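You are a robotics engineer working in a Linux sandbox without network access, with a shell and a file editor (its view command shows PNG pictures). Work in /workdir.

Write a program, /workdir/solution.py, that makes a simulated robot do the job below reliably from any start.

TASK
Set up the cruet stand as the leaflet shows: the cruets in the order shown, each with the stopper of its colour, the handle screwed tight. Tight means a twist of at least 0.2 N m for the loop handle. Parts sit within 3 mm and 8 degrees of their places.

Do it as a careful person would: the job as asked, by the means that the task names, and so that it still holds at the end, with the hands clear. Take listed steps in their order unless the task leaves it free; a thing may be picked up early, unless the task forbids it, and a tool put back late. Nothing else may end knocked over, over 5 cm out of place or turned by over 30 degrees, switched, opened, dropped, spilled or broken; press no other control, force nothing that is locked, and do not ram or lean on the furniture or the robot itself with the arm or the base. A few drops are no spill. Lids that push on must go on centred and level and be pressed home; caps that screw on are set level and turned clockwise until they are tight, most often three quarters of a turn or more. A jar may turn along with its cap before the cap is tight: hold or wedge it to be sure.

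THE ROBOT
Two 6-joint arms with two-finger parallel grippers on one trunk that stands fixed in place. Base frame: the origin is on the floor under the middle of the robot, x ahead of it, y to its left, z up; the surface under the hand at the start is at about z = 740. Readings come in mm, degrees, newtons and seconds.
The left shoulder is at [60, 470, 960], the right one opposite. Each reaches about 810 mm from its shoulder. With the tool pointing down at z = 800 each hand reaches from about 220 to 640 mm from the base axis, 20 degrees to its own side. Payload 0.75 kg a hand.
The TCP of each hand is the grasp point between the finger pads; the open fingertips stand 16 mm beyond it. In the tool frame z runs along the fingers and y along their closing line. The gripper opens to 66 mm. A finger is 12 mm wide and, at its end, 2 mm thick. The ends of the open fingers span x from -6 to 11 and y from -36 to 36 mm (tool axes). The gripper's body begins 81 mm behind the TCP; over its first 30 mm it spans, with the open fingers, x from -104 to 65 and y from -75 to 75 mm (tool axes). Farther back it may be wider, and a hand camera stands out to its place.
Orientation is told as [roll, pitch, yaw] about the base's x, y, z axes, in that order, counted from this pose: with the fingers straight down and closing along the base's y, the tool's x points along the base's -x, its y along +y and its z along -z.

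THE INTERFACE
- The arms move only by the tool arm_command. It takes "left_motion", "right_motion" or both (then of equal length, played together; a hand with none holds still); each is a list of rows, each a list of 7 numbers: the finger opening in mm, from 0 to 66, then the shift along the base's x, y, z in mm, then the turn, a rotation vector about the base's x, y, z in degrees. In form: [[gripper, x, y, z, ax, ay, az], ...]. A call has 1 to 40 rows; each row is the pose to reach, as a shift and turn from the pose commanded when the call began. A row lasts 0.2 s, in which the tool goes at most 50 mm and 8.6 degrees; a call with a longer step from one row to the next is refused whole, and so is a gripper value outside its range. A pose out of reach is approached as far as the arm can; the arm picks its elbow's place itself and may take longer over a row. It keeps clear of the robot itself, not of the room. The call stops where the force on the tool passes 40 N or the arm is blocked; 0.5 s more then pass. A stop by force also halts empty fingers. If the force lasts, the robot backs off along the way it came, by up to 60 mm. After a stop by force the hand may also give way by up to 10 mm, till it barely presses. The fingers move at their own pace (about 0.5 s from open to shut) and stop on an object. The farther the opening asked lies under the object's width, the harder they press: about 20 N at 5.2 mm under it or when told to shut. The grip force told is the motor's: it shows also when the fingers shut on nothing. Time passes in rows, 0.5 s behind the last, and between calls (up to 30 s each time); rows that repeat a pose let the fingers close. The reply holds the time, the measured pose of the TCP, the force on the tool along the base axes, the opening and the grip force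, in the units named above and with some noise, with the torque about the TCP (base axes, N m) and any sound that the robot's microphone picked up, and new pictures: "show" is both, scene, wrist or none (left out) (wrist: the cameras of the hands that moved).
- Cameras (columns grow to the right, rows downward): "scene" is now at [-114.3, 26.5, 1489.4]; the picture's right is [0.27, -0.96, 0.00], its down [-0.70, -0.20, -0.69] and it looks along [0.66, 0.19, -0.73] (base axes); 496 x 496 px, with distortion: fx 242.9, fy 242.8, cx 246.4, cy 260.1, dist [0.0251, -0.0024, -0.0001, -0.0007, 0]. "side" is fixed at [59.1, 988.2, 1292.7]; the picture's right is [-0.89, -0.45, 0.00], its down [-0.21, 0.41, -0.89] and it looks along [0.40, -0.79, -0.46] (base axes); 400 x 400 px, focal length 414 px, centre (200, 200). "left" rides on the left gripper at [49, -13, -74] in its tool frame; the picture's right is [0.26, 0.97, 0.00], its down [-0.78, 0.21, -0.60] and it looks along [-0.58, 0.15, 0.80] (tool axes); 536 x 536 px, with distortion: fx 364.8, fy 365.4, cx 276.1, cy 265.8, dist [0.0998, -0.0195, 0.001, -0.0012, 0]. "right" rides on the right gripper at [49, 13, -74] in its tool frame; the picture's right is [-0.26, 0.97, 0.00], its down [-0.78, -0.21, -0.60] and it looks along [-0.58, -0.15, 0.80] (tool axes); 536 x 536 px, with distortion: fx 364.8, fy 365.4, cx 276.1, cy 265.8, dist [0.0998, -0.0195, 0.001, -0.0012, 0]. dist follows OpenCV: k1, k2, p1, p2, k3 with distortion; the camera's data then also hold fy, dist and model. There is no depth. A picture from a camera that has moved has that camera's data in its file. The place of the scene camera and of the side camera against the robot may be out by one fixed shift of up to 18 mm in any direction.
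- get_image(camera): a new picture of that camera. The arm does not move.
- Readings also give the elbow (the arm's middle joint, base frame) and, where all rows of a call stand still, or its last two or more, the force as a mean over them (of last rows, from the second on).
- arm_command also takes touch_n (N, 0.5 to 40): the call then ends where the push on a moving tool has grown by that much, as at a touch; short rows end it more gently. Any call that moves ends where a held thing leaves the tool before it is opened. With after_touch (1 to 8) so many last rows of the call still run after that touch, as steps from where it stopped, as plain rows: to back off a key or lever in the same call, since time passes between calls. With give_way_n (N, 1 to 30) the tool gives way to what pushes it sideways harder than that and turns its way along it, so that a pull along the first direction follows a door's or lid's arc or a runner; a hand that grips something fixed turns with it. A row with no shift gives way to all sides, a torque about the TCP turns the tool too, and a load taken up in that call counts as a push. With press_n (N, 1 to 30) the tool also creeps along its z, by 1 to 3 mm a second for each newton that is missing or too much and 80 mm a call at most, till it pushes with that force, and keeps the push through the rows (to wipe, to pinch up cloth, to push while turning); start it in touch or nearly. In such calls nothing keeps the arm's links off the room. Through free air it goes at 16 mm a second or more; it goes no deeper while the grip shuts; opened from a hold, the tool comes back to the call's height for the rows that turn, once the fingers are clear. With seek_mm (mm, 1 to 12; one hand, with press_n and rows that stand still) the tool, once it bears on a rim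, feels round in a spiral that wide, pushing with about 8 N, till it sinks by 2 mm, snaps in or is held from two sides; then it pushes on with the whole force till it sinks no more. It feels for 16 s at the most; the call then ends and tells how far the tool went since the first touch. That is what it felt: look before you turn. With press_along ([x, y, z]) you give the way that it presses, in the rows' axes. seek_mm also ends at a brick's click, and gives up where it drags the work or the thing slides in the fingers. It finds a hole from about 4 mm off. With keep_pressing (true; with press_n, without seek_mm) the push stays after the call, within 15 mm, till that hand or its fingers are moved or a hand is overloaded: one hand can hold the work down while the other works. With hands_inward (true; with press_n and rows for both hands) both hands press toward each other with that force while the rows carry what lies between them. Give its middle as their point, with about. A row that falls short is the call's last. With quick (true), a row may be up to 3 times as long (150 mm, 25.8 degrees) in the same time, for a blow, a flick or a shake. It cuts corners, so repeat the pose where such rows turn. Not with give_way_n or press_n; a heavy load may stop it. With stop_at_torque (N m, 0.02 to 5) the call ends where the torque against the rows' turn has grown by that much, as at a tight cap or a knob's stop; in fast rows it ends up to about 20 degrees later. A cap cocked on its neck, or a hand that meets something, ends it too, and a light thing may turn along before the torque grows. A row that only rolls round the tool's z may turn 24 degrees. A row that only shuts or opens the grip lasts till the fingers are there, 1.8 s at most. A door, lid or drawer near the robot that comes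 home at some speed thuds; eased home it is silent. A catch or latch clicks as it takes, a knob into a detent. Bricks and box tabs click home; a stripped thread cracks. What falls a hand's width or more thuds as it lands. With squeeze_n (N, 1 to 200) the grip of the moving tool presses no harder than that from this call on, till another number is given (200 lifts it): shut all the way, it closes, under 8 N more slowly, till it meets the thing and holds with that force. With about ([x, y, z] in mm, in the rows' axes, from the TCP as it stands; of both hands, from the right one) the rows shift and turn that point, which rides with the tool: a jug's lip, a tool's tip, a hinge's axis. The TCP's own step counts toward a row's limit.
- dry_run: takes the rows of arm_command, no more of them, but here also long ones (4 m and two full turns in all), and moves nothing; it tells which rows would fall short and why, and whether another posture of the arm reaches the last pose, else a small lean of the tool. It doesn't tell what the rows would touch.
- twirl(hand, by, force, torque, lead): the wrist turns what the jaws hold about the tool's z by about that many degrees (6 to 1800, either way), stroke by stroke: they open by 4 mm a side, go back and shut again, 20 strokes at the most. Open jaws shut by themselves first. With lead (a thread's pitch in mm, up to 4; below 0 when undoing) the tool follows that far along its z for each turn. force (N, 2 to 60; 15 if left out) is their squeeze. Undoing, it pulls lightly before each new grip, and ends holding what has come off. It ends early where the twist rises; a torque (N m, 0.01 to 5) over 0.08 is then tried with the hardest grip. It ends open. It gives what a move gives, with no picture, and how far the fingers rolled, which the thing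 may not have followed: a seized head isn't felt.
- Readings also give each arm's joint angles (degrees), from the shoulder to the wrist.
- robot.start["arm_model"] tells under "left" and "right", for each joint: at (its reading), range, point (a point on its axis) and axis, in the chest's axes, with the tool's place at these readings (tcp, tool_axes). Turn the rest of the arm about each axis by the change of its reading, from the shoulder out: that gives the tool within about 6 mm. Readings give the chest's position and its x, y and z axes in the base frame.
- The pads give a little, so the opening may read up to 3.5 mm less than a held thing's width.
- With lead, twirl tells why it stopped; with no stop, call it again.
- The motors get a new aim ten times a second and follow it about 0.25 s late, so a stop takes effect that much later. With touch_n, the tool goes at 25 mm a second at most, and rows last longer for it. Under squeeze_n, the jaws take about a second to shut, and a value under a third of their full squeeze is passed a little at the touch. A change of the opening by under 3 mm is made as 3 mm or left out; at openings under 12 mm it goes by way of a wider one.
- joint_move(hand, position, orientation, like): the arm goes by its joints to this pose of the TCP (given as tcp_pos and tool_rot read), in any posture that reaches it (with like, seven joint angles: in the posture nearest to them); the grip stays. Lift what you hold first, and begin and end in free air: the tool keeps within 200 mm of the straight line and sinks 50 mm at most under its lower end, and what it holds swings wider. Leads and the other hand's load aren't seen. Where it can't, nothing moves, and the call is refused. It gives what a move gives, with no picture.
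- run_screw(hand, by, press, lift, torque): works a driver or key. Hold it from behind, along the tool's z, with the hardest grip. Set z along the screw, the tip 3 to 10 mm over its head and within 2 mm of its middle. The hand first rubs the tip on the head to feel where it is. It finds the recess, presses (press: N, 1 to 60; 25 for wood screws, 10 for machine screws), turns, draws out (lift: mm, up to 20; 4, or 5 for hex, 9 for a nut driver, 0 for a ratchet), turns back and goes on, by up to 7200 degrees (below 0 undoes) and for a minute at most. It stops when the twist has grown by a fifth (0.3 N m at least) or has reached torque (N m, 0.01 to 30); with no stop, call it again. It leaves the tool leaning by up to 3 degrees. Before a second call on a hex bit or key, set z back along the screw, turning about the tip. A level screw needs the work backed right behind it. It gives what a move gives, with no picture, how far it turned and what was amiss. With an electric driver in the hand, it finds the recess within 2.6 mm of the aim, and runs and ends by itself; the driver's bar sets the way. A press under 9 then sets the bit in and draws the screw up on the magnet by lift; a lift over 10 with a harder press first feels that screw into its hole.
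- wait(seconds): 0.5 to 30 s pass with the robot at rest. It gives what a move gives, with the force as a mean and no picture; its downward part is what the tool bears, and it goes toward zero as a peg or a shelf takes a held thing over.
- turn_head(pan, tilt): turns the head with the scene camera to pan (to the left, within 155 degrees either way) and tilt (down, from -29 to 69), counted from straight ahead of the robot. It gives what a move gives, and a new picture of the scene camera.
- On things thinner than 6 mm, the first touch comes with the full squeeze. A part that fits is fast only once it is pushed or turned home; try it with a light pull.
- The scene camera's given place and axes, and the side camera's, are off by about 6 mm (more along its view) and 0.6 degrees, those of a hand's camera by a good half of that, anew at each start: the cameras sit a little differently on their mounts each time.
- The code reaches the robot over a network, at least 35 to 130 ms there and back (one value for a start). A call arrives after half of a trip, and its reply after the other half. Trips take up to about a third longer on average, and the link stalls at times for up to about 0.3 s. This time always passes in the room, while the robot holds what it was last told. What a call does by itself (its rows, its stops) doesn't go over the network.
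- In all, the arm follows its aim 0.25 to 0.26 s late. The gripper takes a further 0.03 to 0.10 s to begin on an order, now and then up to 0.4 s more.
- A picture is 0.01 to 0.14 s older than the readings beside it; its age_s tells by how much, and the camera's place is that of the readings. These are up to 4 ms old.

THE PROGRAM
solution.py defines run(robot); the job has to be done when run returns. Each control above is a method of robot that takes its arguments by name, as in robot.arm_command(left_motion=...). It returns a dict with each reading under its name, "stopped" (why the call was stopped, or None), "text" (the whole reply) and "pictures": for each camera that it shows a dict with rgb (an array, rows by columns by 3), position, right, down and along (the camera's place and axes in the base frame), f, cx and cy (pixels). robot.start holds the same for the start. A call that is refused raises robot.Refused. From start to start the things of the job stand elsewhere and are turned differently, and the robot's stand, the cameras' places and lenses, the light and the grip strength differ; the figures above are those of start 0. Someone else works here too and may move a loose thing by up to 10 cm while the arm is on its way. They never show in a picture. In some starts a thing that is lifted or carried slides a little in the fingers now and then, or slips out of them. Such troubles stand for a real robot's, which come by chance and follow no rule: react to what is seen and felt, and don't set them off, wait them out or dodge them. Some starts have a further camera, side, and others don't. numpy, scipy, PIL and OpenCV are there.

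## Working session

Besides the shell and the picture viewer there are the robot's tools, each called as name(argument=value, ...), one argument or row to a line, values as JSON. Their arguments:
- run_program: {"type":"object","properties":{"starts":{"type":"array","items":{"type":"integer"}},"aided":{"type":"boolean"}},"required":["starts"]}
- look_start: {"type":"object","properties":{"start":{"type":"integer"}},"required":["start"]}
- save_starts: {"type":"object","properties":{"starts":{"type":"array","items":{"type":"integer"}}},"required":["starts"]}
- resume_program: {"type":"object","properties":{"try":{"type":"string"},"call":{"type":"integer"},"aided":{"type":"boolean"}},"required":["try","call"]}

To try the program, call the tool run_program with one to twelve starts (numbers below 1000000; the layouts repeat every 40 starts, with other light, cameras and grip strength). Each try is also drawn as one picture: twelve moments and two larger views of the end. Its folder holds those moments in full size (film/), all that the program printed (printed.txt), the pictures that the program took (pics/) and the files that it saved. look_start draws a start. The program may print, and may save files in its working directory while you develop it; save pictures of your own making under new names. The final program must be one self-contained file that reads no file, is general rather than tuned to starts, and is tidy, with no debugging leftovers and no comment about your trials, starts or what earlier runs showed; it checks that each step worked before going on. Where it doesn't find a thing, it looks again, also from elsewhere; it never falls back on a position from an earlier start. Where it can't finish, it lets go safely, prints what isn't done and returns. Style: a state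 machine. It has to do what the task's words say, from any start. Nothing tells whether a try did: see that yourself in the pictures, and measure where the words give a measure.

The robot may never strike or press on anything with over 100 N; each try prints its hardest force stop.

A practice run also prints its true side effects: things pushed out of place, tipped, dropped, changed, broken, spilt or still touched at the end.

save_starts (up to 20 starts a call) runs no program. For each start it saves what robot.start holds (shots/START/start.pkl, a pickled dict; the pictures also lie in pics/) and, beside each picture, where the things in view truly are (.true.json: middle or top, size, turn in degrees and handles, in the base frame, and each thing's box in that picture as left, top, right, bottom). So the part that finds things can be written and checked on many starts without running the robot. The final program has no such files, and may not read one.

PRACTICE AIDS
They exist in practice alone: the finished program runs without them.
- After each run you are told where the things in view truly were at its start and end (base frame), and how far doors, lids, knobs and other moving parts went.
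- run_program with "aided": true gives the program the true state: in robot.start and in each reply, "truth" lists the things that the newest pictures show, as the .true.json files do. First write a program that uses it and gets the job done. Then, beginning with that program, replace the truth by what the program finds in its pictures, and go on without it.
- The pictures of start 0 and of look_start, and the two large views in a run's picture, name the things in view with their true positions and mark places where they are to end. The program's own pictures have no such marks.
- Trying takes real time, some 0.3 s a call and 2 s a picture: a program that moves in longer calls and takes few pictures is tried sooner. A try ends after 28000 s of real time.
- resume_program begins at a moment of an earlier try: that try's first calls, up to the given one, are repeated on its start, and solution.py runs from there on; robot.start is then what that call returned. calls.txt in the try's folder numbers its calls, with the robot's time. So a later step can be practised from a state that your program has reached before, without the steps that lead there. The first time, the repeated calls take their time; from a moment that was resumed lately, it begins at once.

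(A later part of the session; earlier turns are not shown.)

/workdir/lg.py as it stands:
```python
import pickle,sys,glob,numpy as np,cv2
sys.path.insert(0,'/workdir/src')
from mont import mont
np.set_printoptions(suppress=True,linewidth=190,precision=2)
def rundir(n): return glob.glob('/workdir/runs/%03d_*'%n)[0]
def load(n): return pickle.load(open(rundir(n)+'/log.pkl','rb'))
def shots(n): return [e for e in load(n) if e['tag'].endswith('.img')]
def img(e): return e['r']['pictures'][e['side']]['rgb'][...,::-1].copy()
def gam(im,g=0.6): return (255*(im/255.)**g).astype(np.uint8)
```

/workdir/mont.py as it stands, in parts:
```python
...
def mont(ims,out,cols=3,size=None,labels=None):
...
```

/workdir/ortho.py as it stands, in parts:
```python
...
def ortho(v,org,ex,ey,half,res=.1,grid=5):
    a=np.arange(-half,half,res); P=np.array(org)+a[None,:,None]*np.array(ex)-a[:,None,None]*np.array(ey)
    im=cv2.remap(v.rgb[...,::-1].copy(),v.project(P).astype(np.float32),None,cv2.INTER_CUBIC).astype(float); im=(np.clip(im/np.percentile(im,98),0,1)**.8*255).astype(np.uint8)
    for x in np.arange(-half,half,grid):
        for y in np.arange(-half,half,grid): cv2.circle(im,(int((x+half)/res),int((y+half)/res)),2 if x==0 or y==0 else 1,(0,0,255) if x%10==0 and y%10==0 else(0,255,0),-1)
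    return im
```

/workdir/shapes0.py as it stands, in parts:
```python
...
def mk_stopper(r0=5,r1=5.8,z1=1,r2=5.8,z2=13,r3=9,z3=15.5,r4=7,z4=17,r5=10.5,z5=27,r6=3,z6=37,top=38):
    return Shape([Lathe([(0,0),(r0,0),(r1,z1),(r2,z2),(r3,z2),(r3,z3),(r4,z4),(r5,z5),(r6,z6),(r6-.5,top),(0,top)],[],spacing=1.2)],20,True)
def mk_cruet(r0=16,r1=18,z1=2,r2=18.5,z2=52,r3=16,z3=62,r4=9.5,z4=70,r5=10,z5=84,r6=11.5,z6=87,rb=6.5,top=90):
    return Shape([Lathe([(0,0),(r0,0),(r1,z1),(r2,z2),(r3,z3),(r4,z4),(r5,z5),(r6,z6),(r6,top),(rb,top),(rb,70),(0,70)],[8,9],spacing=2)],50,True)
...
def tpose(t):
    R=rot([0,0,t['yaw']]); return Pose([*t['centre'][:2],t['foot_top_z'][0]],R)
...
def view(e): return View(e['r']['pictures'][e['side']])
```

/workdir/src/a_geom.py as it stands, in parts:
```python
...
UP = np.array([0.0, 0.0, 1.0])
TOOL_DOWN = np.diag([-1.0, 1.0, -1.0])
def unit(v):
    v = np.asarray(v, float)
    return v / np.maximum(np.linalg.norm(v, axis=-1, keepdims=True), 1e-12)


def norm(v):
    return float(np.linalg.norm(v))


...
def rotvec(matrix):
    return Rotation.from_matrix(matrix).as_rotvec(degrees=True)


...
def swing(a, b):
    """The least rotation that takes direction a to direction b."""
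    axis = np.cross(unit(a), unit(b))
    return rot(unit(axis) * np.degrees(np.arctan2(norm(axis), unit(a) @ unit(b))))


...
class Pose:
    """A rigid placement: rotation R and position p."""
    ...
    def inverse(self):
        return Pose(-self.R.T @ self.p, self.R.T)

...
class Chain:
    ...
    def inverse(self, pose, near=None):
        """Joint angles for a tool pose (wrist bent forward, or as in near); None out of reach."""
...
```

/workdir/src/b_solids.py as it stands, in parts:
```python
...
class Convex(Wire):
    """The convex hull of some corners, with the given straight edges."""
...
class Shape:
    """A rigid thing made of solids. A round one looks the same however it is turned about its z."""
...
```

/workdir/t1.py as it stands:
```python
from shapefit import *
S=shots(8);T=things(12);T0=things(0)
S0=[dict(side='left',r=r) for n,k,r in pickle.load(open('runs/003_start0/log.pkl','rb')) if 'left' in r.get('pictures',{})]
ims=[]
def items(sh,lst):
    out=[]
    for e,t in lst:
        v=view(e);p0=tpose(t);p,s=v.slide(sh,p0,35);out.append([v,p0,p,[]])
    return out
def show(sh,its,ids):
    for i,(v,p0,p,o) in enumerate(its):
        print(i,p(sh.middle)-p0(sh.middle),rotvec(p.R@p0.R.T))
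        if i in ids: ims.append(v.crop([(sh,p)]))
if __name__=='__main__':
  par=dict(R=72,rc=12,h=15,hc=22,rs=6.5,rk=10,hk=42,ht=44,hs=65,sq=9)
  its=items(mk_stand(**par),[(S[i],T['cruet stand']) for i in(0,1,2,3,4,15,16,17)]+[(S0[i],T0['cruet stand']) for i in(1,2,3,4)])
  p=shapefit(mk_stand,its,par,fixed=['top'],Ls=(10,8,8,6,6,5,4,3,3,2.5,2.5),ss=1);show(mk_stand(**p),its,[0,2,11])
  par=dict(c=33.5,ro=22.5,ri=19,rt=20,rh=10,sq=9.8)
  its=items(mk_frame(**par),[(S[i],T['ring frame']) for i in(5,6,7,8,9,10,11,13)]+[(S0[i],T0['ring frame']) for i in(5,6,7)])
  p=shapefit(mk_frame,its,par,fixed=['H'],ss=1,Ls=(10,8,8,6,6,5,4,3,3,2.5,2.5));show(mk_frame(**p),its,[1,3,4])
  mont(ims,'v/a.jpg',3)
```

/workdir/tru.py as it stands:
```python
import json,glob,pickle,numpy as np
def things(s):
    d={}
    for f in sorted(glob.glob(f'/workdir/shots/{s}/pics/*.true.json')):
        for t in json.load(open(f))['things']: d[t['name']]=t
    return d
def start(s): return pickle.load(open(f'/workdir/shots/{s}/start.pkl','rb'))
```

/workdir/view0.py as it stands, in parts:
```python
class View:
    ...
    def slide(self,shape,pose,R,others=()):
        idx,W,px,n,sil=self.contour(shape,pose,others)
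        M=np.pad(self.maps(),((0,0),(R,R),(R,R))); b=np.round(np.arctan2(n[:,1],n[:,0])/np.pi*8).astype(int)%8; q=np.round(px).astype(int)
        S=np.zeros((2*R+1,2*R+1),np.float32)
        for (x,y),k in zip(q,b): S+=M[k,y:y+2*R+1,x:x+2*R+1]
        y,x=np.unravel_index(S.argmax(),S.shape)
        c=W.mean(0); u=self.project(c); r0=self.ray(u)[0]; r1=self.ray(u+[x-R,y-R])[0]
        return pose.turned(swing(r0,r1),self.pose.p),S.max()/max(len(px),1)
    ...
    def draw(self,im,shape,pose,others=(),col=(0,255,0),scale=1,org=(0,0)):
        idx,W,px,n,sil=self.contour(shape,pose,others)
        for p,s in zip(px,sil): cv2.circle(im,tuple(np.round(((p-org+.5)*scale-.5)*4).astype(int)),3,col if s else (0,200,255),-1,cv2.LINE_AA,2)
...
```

View /workdir/start0/pics/000_scene.png

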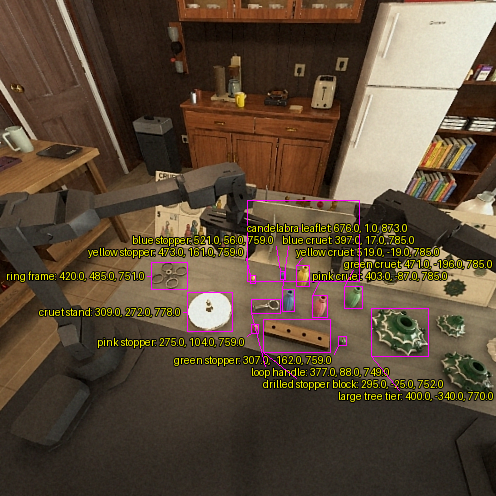

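```bash
cd /workdir; python3 -c "
from tru import *
for k,t in things(0).items(): print(k,{a:b for a,b in t.items() if a not in('name','box')})
"; ls runs/010_start29 runs/010_start29/* | head -50; tail -25 solution.py; cat ortho.py t2.py mont.py
```

```text
cruet stand {'centre': [309.0, 272.0, 778.0], 'size': [150.0, 150.0, 77.0], 'yaw': 158.0, 'tilt': 0, 'foot_top_z': [740.0, 817.0]}
ring frame {'centre': [420.0, 485.0, 751.0], 'size': [115.0, 113.0, 22.0], 'yaw': 85.0, 'tilt': 0, 'foot_top_z': [740.0, 762.0]}
pink cruet {'centre': [403.0, -87.0, 785.0], 'size': [38.0, 38.0, 90.0], 'yaw': 58.0, 'tilt': 0, 'foot_top_z': [740.0, 830.0]}
pink stopper {'centre': [275.0, 104.0, 759.0], 'size': [21.0, 21.0, 38.0], 'yaw': -178.0, 'tilt': 0, 'foot_top_z': [740.0, 778.0]}
green cruet {'centre': [471.0, -196.0, 785.0], 'size': [38.0, 38.0, 90.0], 'yaw': 62.0, 'tilt': 0, 'foot_top_z': [740.0, 830.0]}
green stopper {'centre': [307.0, -162.0, 759.0], 'size': [21.0, 21.0, 38.0], 'yaw': 56.0, 'tilt': 0, 'foot_top_z': [740.0, 778.0]}
yellow cruet {'centre': [519.0, -19.0, 785.0], 'size': [38.0, 38.0, 90.0], 'yaw': -21.0, 'tilt': 0, 'foot_top_z': [740.0, 830.0]}
yellow stopper {'centre': [473.0, 161.0, 759.0], 'size': [21.0, 21.0, 38.0], 'yaw': -74.0, 'tilt': 0, 'foot_top_z': [740.0, 778.0]}
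blue cruet {'centre': [397.0, 17.0, 785.0], 'size': [38.0, 38.0, 90.0], 'yaw': -131.0, 'tilt': 0, 'foot_top_z': [740.0, 830.0]}
blue stopper {'centre': [521.0, 56.0, 759.0], 'size': [21.0, 21.0, 38.0], 'yaw': 54.0, 'tilt': 0, 'foot_top_z': [740.0, 778.0]}
loop handle {'centre': [377.0, 88.0, 749.0], 'size': [47.0, 28.0, 101.0], 'yaw': 31.0, 'tilt': 96, 'foot_top_z': [730.0, 768.0]}
drilled stopper block {'centre': [295.0, -25.0, 752.0], 'size': [200.0, 45.0, 24.0], 'yaw': -90.0, 'tilt': 0, 'foot_top_z': [740.0, 764.0]}
large tree tier {'centre': [400.0, -340.0, 770.0], 'size': [161.0, 158.0, 61.0], 'yaw': -79.0, 'tilt': 0, 'foot_top_z': [740.0, 801.0]}
candelabra leaflet {'centre': [676.0, 1.0, 873.0], 'size': [420.0, 193.0, 265.0], 'yaw': 90.0, 'tilt': 0, 'foot_top_z': [740.0, 1005.0]}
runs/010_start29/calls.txt
runs/010_start29/film.png
runs/010_start29/log.pkl
runs/010_start29/printed.txt
runs/010_start29/solution.py

runs/010_start29:
calls.txt
film
film.png
log.pkl
pics
printed.txt
solution.py

runs/010_start29/film:
00_0s.png
01_6s.png
02_11s.png
03_17s.png
04_22s.png
05_30s.png
06_41s.png
07_47s.png
08_52s.png
09_58s.png
10_64s.png
11_69s.png

runs/010_start29/pics:
000_left.json
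000_left.png
000_right.json
000_right.png
000_scene.json
000_scene.png
000_side.json
000_side.png
004_left.json
004_left.png
010_left.json
010_left.png
014_left.json
014_left.png
019_left.json
019_left.png
023_left.json
023_left.png
027_left.json
027_left.png
        s.grip=g; return s.follow([s.q]*4,'grip',**k)
def run(robot):
    log=[]; L=Arm(robot,'left',log); Rr=Arm(robot,'right',log)
    def tr(n):
        for e in log[::-1]+[dict(r=robot.start)]:
            for t in e['r'].get('truth',[]):
                if t['name']==n: return np.array(t['centre'])
    try:
        Rr.go(Pose([300,-400,1000],tool_axes(0)),it=0)
        for yaw,tilt,d in((-40,0,260),):
            L.look(tr('pink cruet')+[0,0,10],d,yaw,tilt,'pink cruet',up=.1)
        L.up(950)
        for yaw,tilt,d in((-20,0,260),(-20,-10,135),(-10,5,110),(0,20,120),(0,40,130),(10,45,135)):
            L.look(tr('green stopper')+[0,0,5],d,yaw,tilt,'green stopper',up=.12)
        L.up(1000)
        L.go(Pose([330,540,830],tool_axes(0,-15)),it=0)
        for g in(66,50,38,21,10,0):
            L.setgrip(g); L.shot('fingers')
        L.setgrip(66); L.up(1050)
        for p,R in(([350,-10,1050],tool_axes(45,70)),):
            Rr.go(Pose([300,-90,1080],tool_axes(70,40)),it=0)
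        Rr.setgrip(66)
        for yaw in(-130,-90,-50,-10):
            L.go(Pose([340,70,1090],tool_axes(yaw,0)),it=1); Rr.shot('other'); log[-1]['L']=(L.pose.p,L.pose.R)
    finally: pickle.dump(log,open('log.pkl','wb'))
from shapefit import *
def ortho(v,org,ex,ey,half,res=.1,grid=5):
    a=np.arange(-half,half,res); P=np.array(org)+a[None,:,None]*np.array(ex)-a[:,None,None]*np.array(ey)
    im=cv2.remap(v.rgb[...,::-1].copy(),v.project(P).astype(np.float32),None,cv2.INTER_CUBIC).astype(float); im=(np.clip(im/np.percentile(im,98),0,1)**.8*255).astype(np.uint8)
    for x in np.arange(-half,half,grid):
        for y in np.arange(-half,half,grid): cv2.circle(im,(int((x+half)/res),int((y+half)/res)),2 if x==0 or y==0 else 1,(0,0,255) if x%10==0 and y%10==0 else(0,255,0),-1)
    return im
from t1 import *
par=dict(R=73,h=12,rc=13,rs=8,hc=20,hk=38.5,rk=11.3,ht=40,hs=62,sq=10)
its=items(mk_stand(**par),[(S[i],T['cruet stand']) for i in(0,1,2,3,4,15,16,17)]+[(S0[i],T0['cruet stand']) for i in(1,2,3,4)])
for it in its: it[2]=it[0].fit(mk_stand(**par),it[2],sp=(6,6,6),sr=(4,4,4),Ls=(12,8,5,3))[0]
p=shapefit(mk_stand,its,par,fixed=['top','h'],Ls=(4,3,3,2.5,2.5),ss=.7);show(mk_stand(**p),its,[0,2,11])
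par=dict(c=33.2,ro=24,ri=19.7,rt=21,rh=12,sq=10.6,h=10)
its=items(mk_frame(**par),[(S[i],T['ring frame']) for i in(6,7,8,9,10,13)]+[(S0[i],T0['ring frame']) for i in(5,6)])
for it in its: it[2]=it[0].fit(mk_frame(**par),it[2],sp=(6,6,6),sr=(4,4,4),Ls=(10,8,5,3))[0]
p=shapefit(mk_frame,its,par,fixed=['H','c','z0'],ss=.5,Ls=(3,3,2.5,2.5));show(mk_frame(**p),its,[1,2,4])
mont(ims,'v/a.jpg',3)
import sys,cv2,numpy as np
def mont(ims,out,cols=3,size=None,labels=None):
    ims=[cv2.imread(i) if isinstance(i,str) else i for i in ims]
    if size: ims=[cv2.resize(i,(size,int(size*i.shape[0]/i.shape[1])),interpolation=cv2.INTER_CUBIC if size>i.shape[1] else cv2.INTER_AREA) for i in ims]
    H=max(i.shape[0] for i in ims);W=max(i.shape[1] for i in ims)
    rows=(len(ims)+cols-1)//cols
    M=np.zeros((rows*H,cols*W,3),np.uint8)
    for k,i in enumerate(ims):
        M[k//cols*H:k//cols*H+i.shape[0],k%cols*W:k%cols*W+i.shape[1]]=i
        if labels: cv2.putText(M,str(labels[k]),(k%cols*W+3,k//cols*H+14),0,0.45,(0,255,255),1,cv2.LINE_AA)
    cv2.imwrite(out,M,[cv2.IMWRITE_JPEG_QUALITY,92] if out.endswith('jpg') else [])
if __name__=='__main__':
    fs=sys.argv[4:]
    mont(fs,sys.argv[1],int(sys.argv[2]),int(sys.argv[3]),[f.split('/')[-1][:-4] for f in fs])
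```

```bash
cd /workdir; cat t1.py; python3 -c "
from lg import *
S=shots(10); S9=shots(9)
mont([img(e) for e in S[1:7]]+[img(e) for e in S9[:6]],'v/a.jpg',4,400,list(range(1,7))+['9.%d'%i for i in range(6)])
for i in(2,3,4,5,6): print(i,[(t['name'],t['centre'],t['yaw'],t['tilt']) for t in S[i]['r']['truth'] if 'stopper' in t['name'] or 'cruet' in t['name']])
"
```

```text
from shapefit import *
S=shots(8);T=things(12);T0=things(0)
S0=[dict(side='left',r=r) for n,k,r in pickle.load(open('runs/003_start0/log.pkl','rb')) if 'left' in r.get('pictures',{})]
ims=[]
def items(sh,lst):
    out=[]
    for e,t in lst:
        v=view(e);p0=tpose(t);p,s=v.slide(sh,p0,35);out.append([v,p0,p,[]])
    return out
def show(sh,its,ids):
    for i,(v,p0,p,o) in enumerate(its):
        print(i,p(sh.middle)-p0(sh.middle),rotvec(p.R@p0.R.T))
        if i in ids: ims.append(v.crop([(sh,p)]))
if __name__=='__main__':
  par=dict(R=72,rc=12,h=15,hc=22,rs=6.5,rk=10,hk=42,ht=44,hs=65,sq=9)
  its=items(mk_stand(**par),[(S[i],T['cruet stand']) for i in(0,1,2,3,4,15,16,17)]+[(S0[i],T0['cruet stand']) for i in(1,2,3,4)])
  p=shapefit(mk_stand,its,par,fixed=['top'],Ls=(10,8,8,6,6,5,4,3,3,2.5,2.5),ss=1);show(mk_stand(**p),its,[0,2,11])
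  par=dict(c=33.5,ro=22.5,ri=19,rt=20,rh=10,sq=9.8)
  its=items(mk_frame(**par),[(S[i],T['ring frame']) for i in(5,6,7,8,9,10,11,13)]+[(S0[i],T0['ring frame']) for i in(5,6,7)])
  p=shapefit(mk_frame,its,par,fixed=['H'],ss=1,Ls=(10,8,8,6,6,5,4,3,3,2.5,2.5));show(mk_frame(**p),its,[1,3,4])
  mont(ims,'v/a.jpg',3)
2 [('cruet stand', [483.0, 226.0, 778.0], 32.0, 0), ('pink cruet', [322.0, 175.0, 785.0], 61.0, 0), ('pink stopper', [347.0, 110.0, 759.0], 145.0, 0), ('green cruet', [524.0, 40.0, 785.0], -179.0, 0), ('green stopper', [284.0, 155.0, 750.0], 51.0, 76), ('yellow cruet', [408.0, 82.0, 785.0], 171.0, 0), ('yellow stopper', [306.0, -201.0, 759.0], -143.0, 0), ('blue cruet', [508.0, -21.0, 785.0], -9.0, 0), ('blue stopper', [463.0, -197.0, 759.0], -126.0, 0), ('drilled stopper block', [345.0, -25.0, 752.0], -90.0, 0)]
3 [('cruet stand', [483.0, 226.0, 778.0], 32.0, 0), ('pink cruet', [291.0, 223.0, 770.0], 25.0, 74), ('pink stopper', [347.0, 110.0, 759.0], 145.0, 0), ('green cruet', [524.0, 40.0, 785.0], -179.0, 0), ('green stopper', [284.0, 155.0, 750.0], 51.0, 76), ('yellow cruet', [408.0, 82.0, 785.0], 171.0, 0), ('yellow stopper', [306.0, -201.0, 759.0], -143.0, 0), ('blue cruet', [508.0, -21.0, 785.0], -9.0, 0), ('blue stopper', [463.0, -197.0, 759.0], -126.0, 0), ('drilled stopper block', [345.0, -25.0, 752.0], -90.0, 0)]
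4 [('cruet stand', [483.0, 226.0, 778.0], 32.0, 0), ('pink cruet', [289.0, 224.0, 770.0], 20.0, 74), ('pink stopper', [347.0, 110.0, 759.0], 145.0, 0), ('green cruet', [524.0, 40.0, 785.0], -179.0, 0), ('green stopper', [284.0, 155.0, 750.0], 51.0, 76), ('yellow cruet', [408.0, 82.0, 785.0], 171.0, 0), ('yellow stopper', [306.0, -201.0, 759.0], -143.0, 0), ('blue cruet', [508.0, -21.0, 785.0], -9.0, 0), ('blue stopper', [463.0, -197.0, 759.0], -126.0, 0), ('drilled stopper block', [345.0, -25.0, 752.0], -90.0, 0)]
5 [('cruet stand', [483.0, 226.0, 778.0], 32.0, 0), ('pink cruet', [289.0, 224.0, 770.0], 20.0, 74), ('pink stopper', [347.0, 110.0, 759.0], 145.0, 0), ('green cruet', [524.0, 40.0, 785.0], -179.0, 0), ('green stopper', [284.0, 155.0, 750.0], 51.0, 76), ('yellow cruet', [408.0, 82.0, 785.0], 171.0, 0), ('yellow stopper', [306.0, -201.0, 759.0], -143.0, 0), ('blue cruet', [508.0, -21.0, 785.0], -9.0, 0), ('blue stopper', [463.0, -197.0, 759.0], -126.0, 0), ('drilled stopper block', [345.0, -25.0, 752.0], -90.0, 0)]
6 [('cruet stand', [483.0, 226.0, 778.0], 32.0, 0), ('pink cruet', [289.0, 224.0, 770.0], 20.0, 74), ('pink stopper', [347.0, 110.0, 759.0], 145.0, 0), ('green cruet', [524.0, 40.0, 785.0], -179.0, 0), ('green stopper', [284.0, 155.0, 750.0], 51.0, 76), ('yellow cruet', [408.0, 82.0, 785.0], 171.0, 0), ('yellow stopper', [306.0, -201.0, 759.0], -143.0, 0), ('blue cruet', [508.0, -21.0, 785.0], -9.0, 0), ('blue stopper', [463.0, -197.0, 759.0], -126.0, 0), ('drilled stopper block', [345.0, -25.0, 752.0], -90.0, 0)]
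```

View /workdir/v/a.jpg

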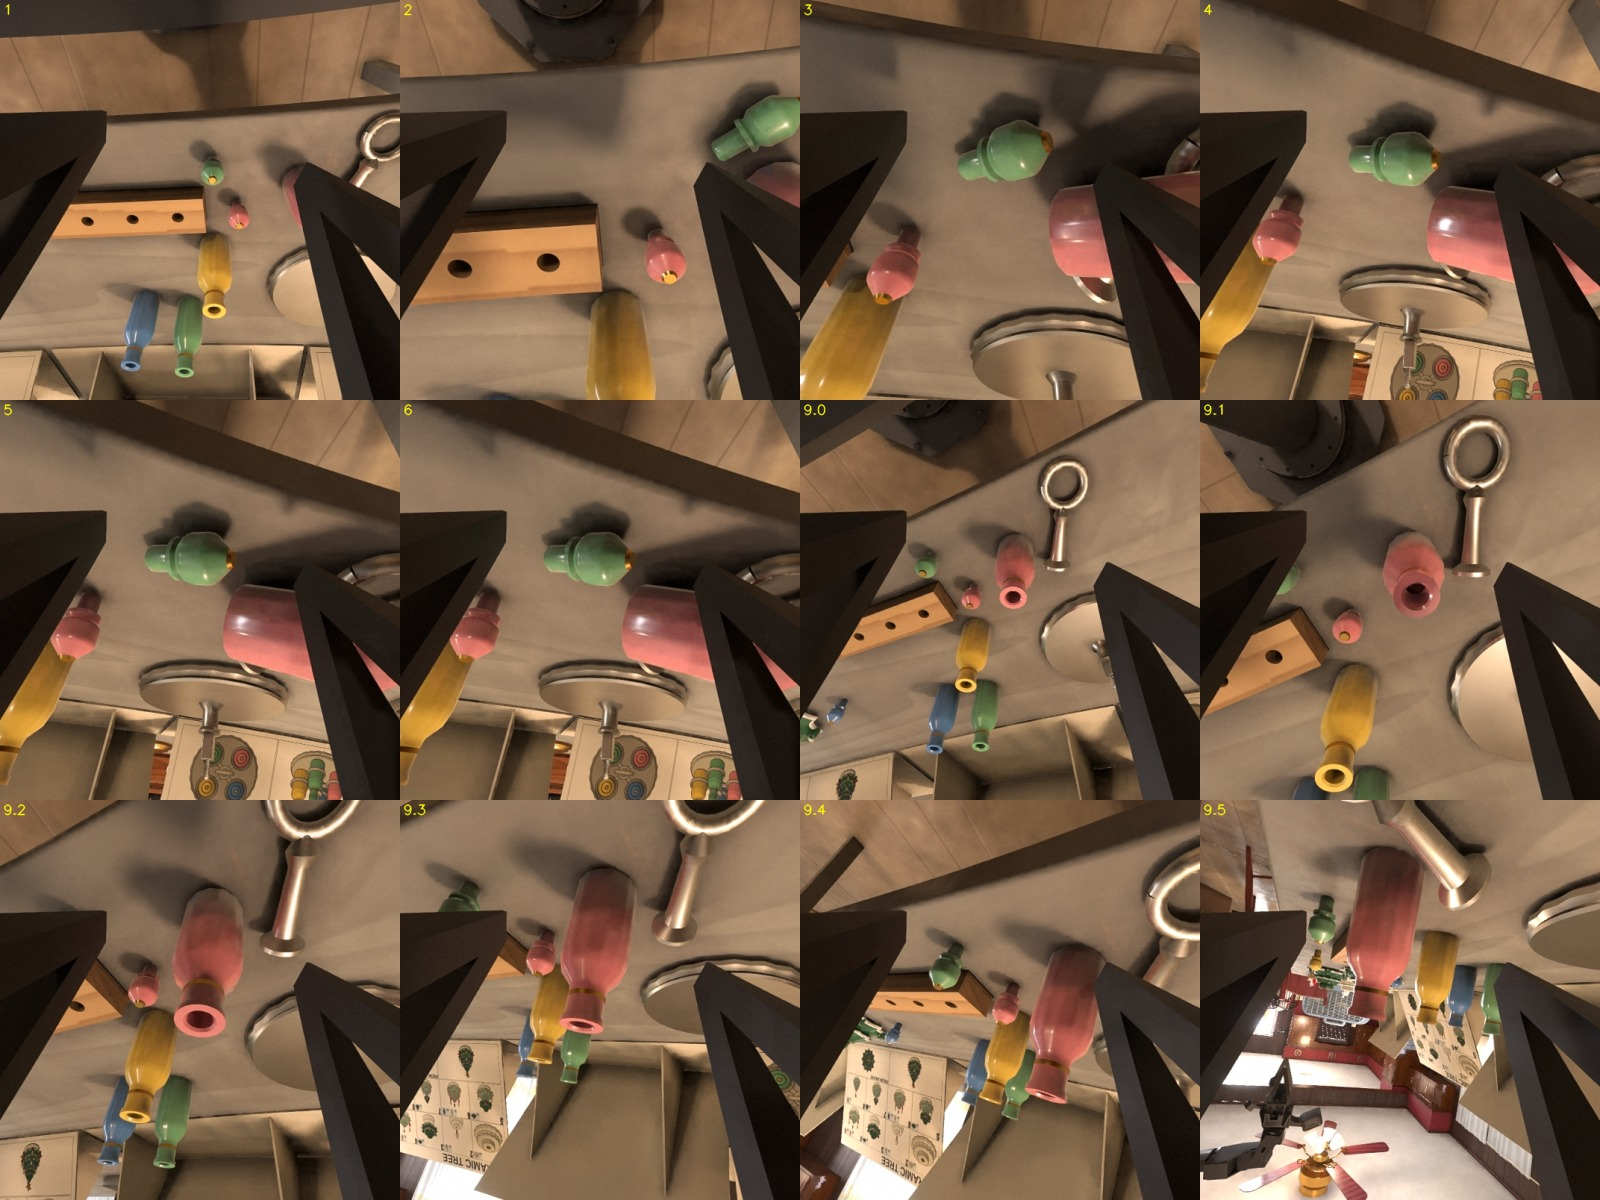

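```bash
cd /workdir; cat > t3.py <<'EOF'
from ortho import *
S=shots(9);T=things(29)
ims=[]
sh=mk_cruet()
for i in(3,5):
    v=view(S[i]); p0=tpose(T['pink cruet']); p,s=v.slide(sh,p0,35); p,q=v.fit(sh,p,sp=(5,5,5),sr=(3,3,3),Ls=(10,6,4))
    ex=unit(np.cross(p.axis,v.pose.p-p.p)); print(p.p-p0.p,q)
    ims.append(ortho(v,p([0,0,45]),ex,p.axis,55,.18))
S=shots(10)
v=view(S[4]); sh=mk_stopper()
# lying stopper: pixels of both ends
def onz(v,px,z): r=v.ray(px)[0]; return v.pose.p+r*(z-v.pose.p[2])/r[2]
a=onz(v,(200,212),745.5); b=onz(v,(322,212),754.5); print(norm(a-b))
p0=Pose((a+b)/2-unit(b-a)*19,swing(UP,b-a)); p,q=v.fit(sh,p0,sp=(5,5,5),sr=(5,5,5),Ls=(10,6,4)); print(p.p-p0.p,q)
ims.append(ortho(v,p([0,0,19]),unit(np.cross(p.axis,v.pose.p-p.p)),p.axis,25,.082))
mont(ims,'v/a.jpg',3)
EOF
python3 t3.py
```

```text
[-9.1  -0.53  4.18] 0.7117138832974031
[-17.72   5.71  -2.41] 0.7758779307250665
45.58884209898173
[-1.83 -0.45  2.84] 0.5266690674204089
```

View /workdir/v/a.jpg

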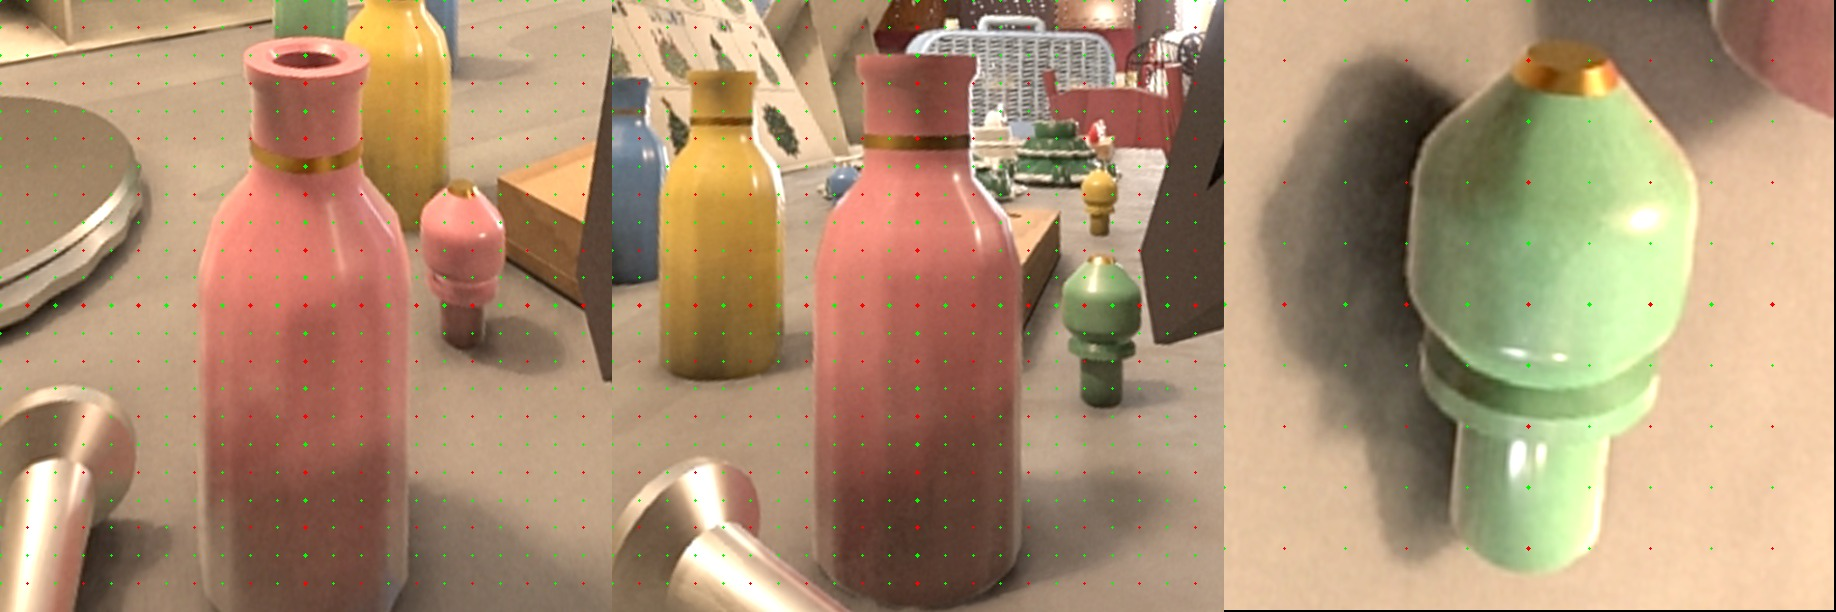

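```bash
cd /workdir; python3 -c "
from lg import *
S=shots(10)
ims=[]
for e in [S[7],S[9],S[10],S[12]]:
    im=cv2.resize(gam(img(e),.45),None,fx=1.5,fy=1.5,interpolation=cv2.INTER_CUBIC)
    for x in range(0,536,50):
        for y in range(0,536,50): cv2.circle(im,(int((x+.5)*1.5),int((y+.5)*1.5)),2 if x%100==0 and y%100==0 else 1,(0,0,255) if x%100==0 and y%100==0 else (0,255,0),-1)
    ims.append(im); print(e['w'])
mont(ims,'v/a.jpg',2)
"
```

```text
65.9
38.1
21.0
0.0
```

View /workdir/v/a.jpg

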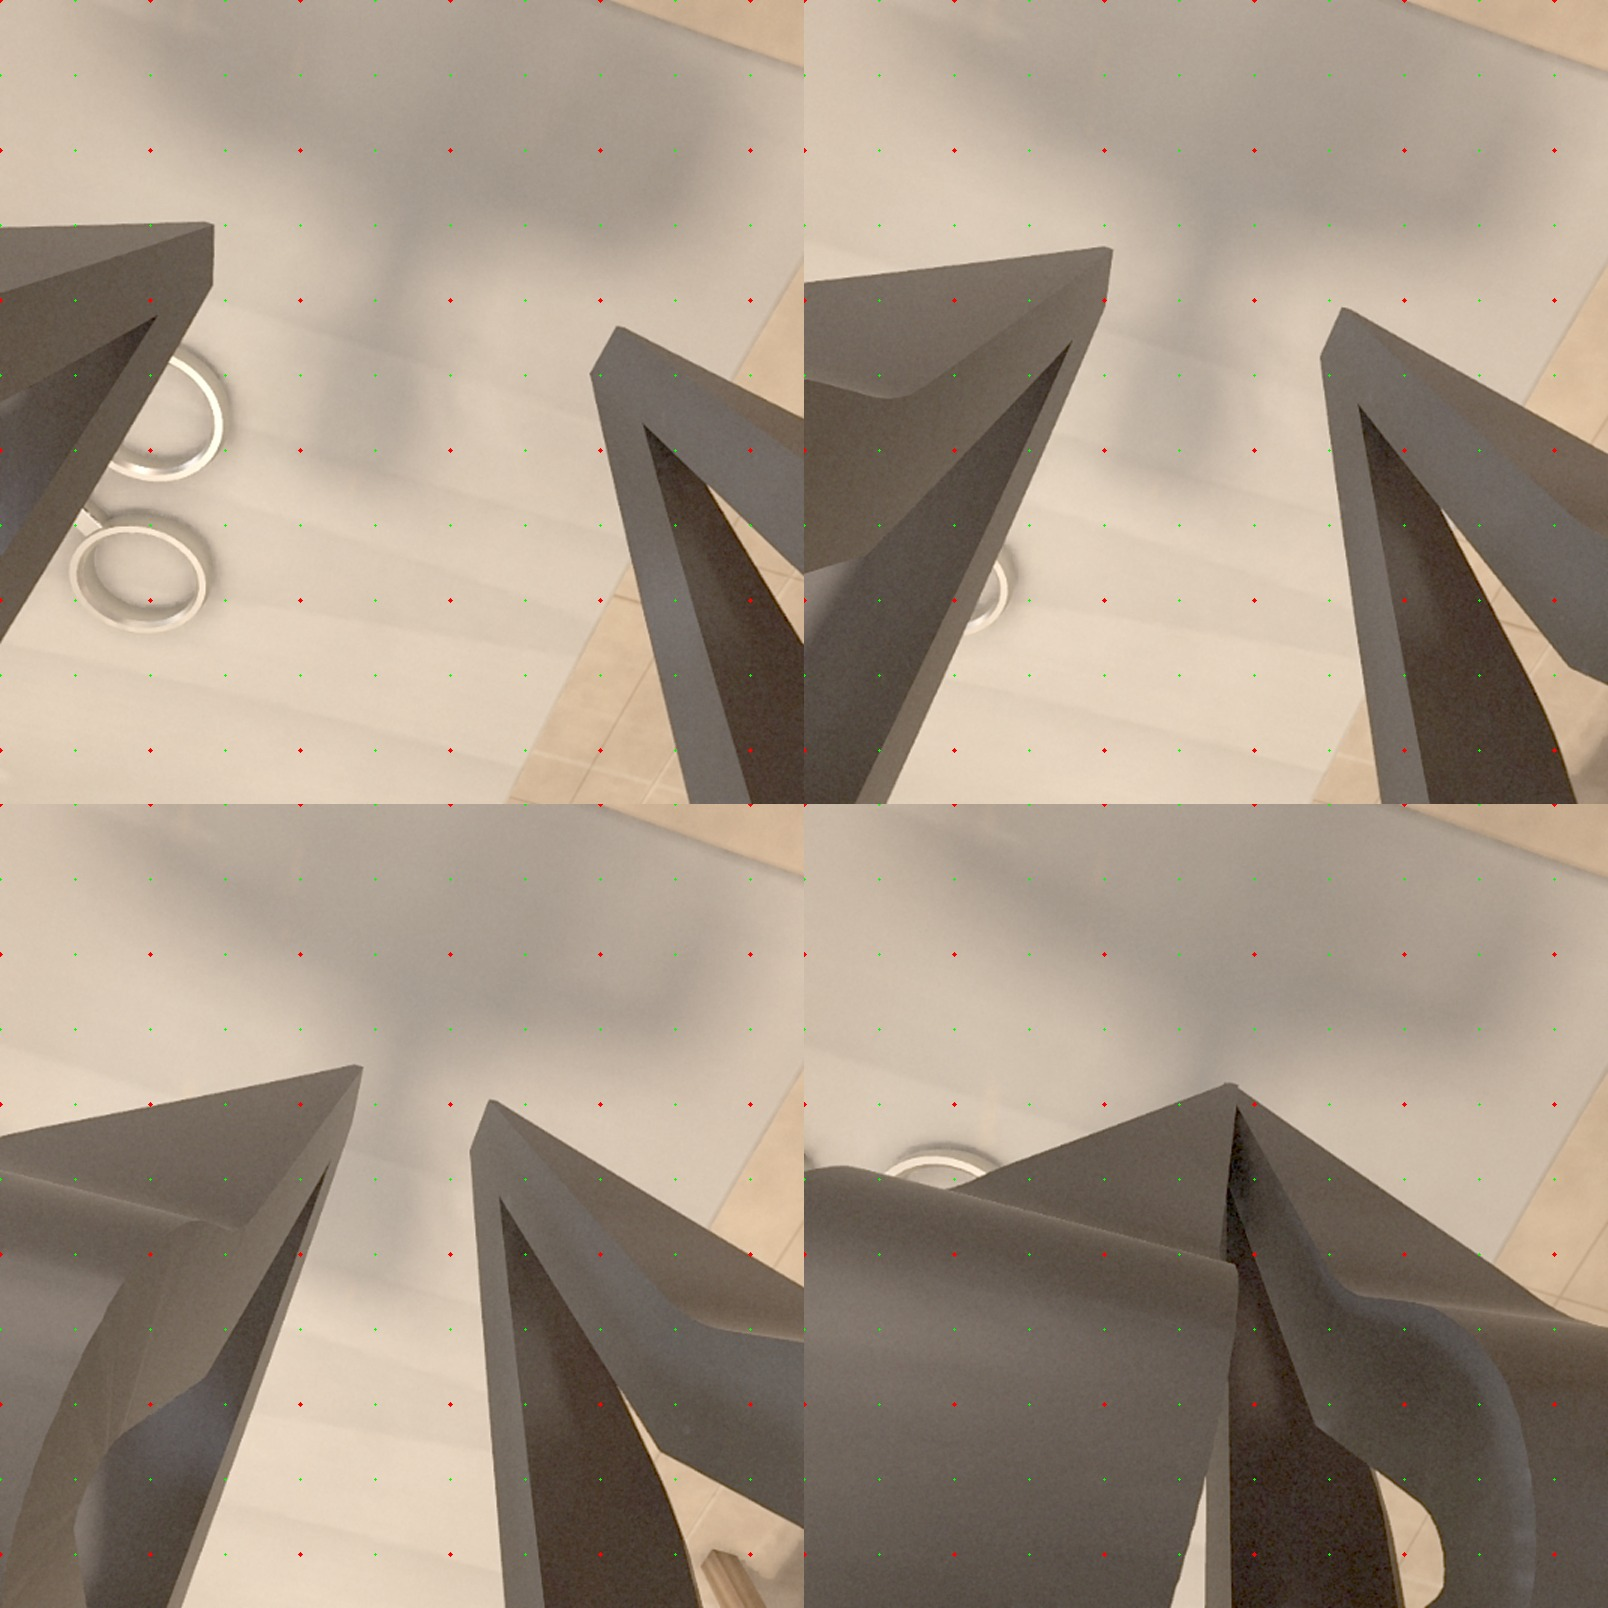

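```bash
cd /workdir; cat > t4.py <<'EOF'
from shapefit import *
def tool(r,side): return Pose(r[side+'_tcp_pos'],Rotation.from_euler('xyz',r[side+'_tool_rot'],degrees=True).as_matrix()@TOOL_DOWN)
if __name__=='__main__':
  S=shots(10); e=S[7]; v=view(e); T=Pose(*e['pose']); C=T.inverse()@v.pose; v.pose=C; print(C.p,C.R)
  def ony(px,y): r=v.ray(np.array(px)/1.5)[0]; return (C.p+r*(y-C.p[1])/r[1]).round(1)
  for y,pts in((-33,[(214,225),(213,285),(0,640),(0,292)]),(33,[(618,326),(590,374),(690,803),(803,472)])):
    print([list(ony(p,y)) for p in pts])
  for s in range(6):
    r=start(s)
    for h in('left','right'):
        C=tool(r,h).inverse()@View(r['pictures'][h]).pose; print(h,C.p,rotvec(C.R))
EOF
python3 t4.py
```

```text
[ 49.   -12.67 -74.27] [[ 0.26 -0.78 -0.58]
 [ 0.97  0.21  0.15]
 [-0.   -0.6   0.8 ]]
[[np.float64(14.9), np.float64(-33.0), np.float64(4.2)], [np.float64(5.1), np.float64(-33.0), np.float64(4.9)], [np.float64(0.1), np.float64(-33.0), np.float64(-49.2)], [np.float64(27.3), np.float64(-33.0), np.float64(-42.3)]]
[[np.float64(12.9), np.float64(33.0), np.float64(9.1)], [np.float64(2.5), np.float64(33.0), np.float64(9.4)], [np.float64(-11.0), np.float64(33.0), np.float64(-50.9)], [np.float64(21.7), np.float64(33.0), np.float64(-34.8)]]
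left [ 49.   -13.44 -74.48] [-31.12 -24.01  72.53]
right [ 50.15  13.38 -74.16] [-25.65 -33.41 100.83]
left [ 48.37 -12.86 -74.74] [-31.08 -24.    72.42]
right [ 47.09  11.72 -74.08] [-25.59 -33.43 100.8 ]
left [ 49.09 -12.92 -74.78] [-31.1  -23.96  72.47]
right [ 49.69  14.55 -74.17] [-25.58 -33.34 100.73]
left [ 48.13 -13.04 -74.57] [-31.13 -23.9   72.46]
right [ 48.53  11.15 -74.3 ] [-25.63 -33.32 100.84]
left [ 48.28 -12.58 -74.79] [-31.11 -23.95  72.56]
right [ 47.9   11.51 -74.09] [-25.55 -33.35 100.89]
left [ 48.86 -12.92 -74.57] [-31.1  -23.95  72.52]
right [ 49.36  13.83 -74.24] [-25.68 -33.37 100.83]
```

```bash
cd /workdir; cat > t5.py <<'EOF'
from t4 import *
def mk_fingers(w=66,xa=12,xb=0,za=16,zb=16,th=2,xa2=27,xb2=-11,th2=22,xc2=27,gap=0):
    S=[]; z=-45
    for s in(1,-1):
        y=s*(w/2+gap)
        A,B,C,D=np.array([[xa,y,za],[xb,y,zb],[xa,y+s*th,za],[xb,y+s*th,zb]])
        A2,B2,C2,D2=np.array([[xa2,y,z],[xb2,y,z],[xc2,y+s*th2,z],[xb2,y+s*th2,z]])
        S.append(Convex(np.array([A,B,C,D,A2,B2,C2,D2]),[(A,B),(B,B2),(C,C+.6*(C2-C)),(A,C)],spacing=1.5))
    return Shape(S,0)
if __name__=='__main__':
  P=[]
  for s in range(40):
    r=start(s)
    for h in('left','right'):
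        v=View(r['pictures'][h]); v.pose=tool(r,h).inverse()@v.pose; P.append((s,h,v))
  for h in('left','right'):
    print(h,np.mean([v.pose.p for s,k,v in P if k==h],0),np.std([v.pose.p for s,k,v in P if k==h],0))
  sh=mk_fingers(); ims=[]
  for s,h,v in P[:12]:
    im=gam(v.rgb[...,::-1].copy(),.6); v.draw(im,sh,Pose()); ims.append(im)
  mont(ims,'v/a.jpg',4,400)
EOF
python3 t5.py
```

```text
left [ 48.6  -12.95 -74.62] [0.38 0.33 0.25]
right [ 48.86  12.9  -74.21] [0.95 1.17 0.15]
```

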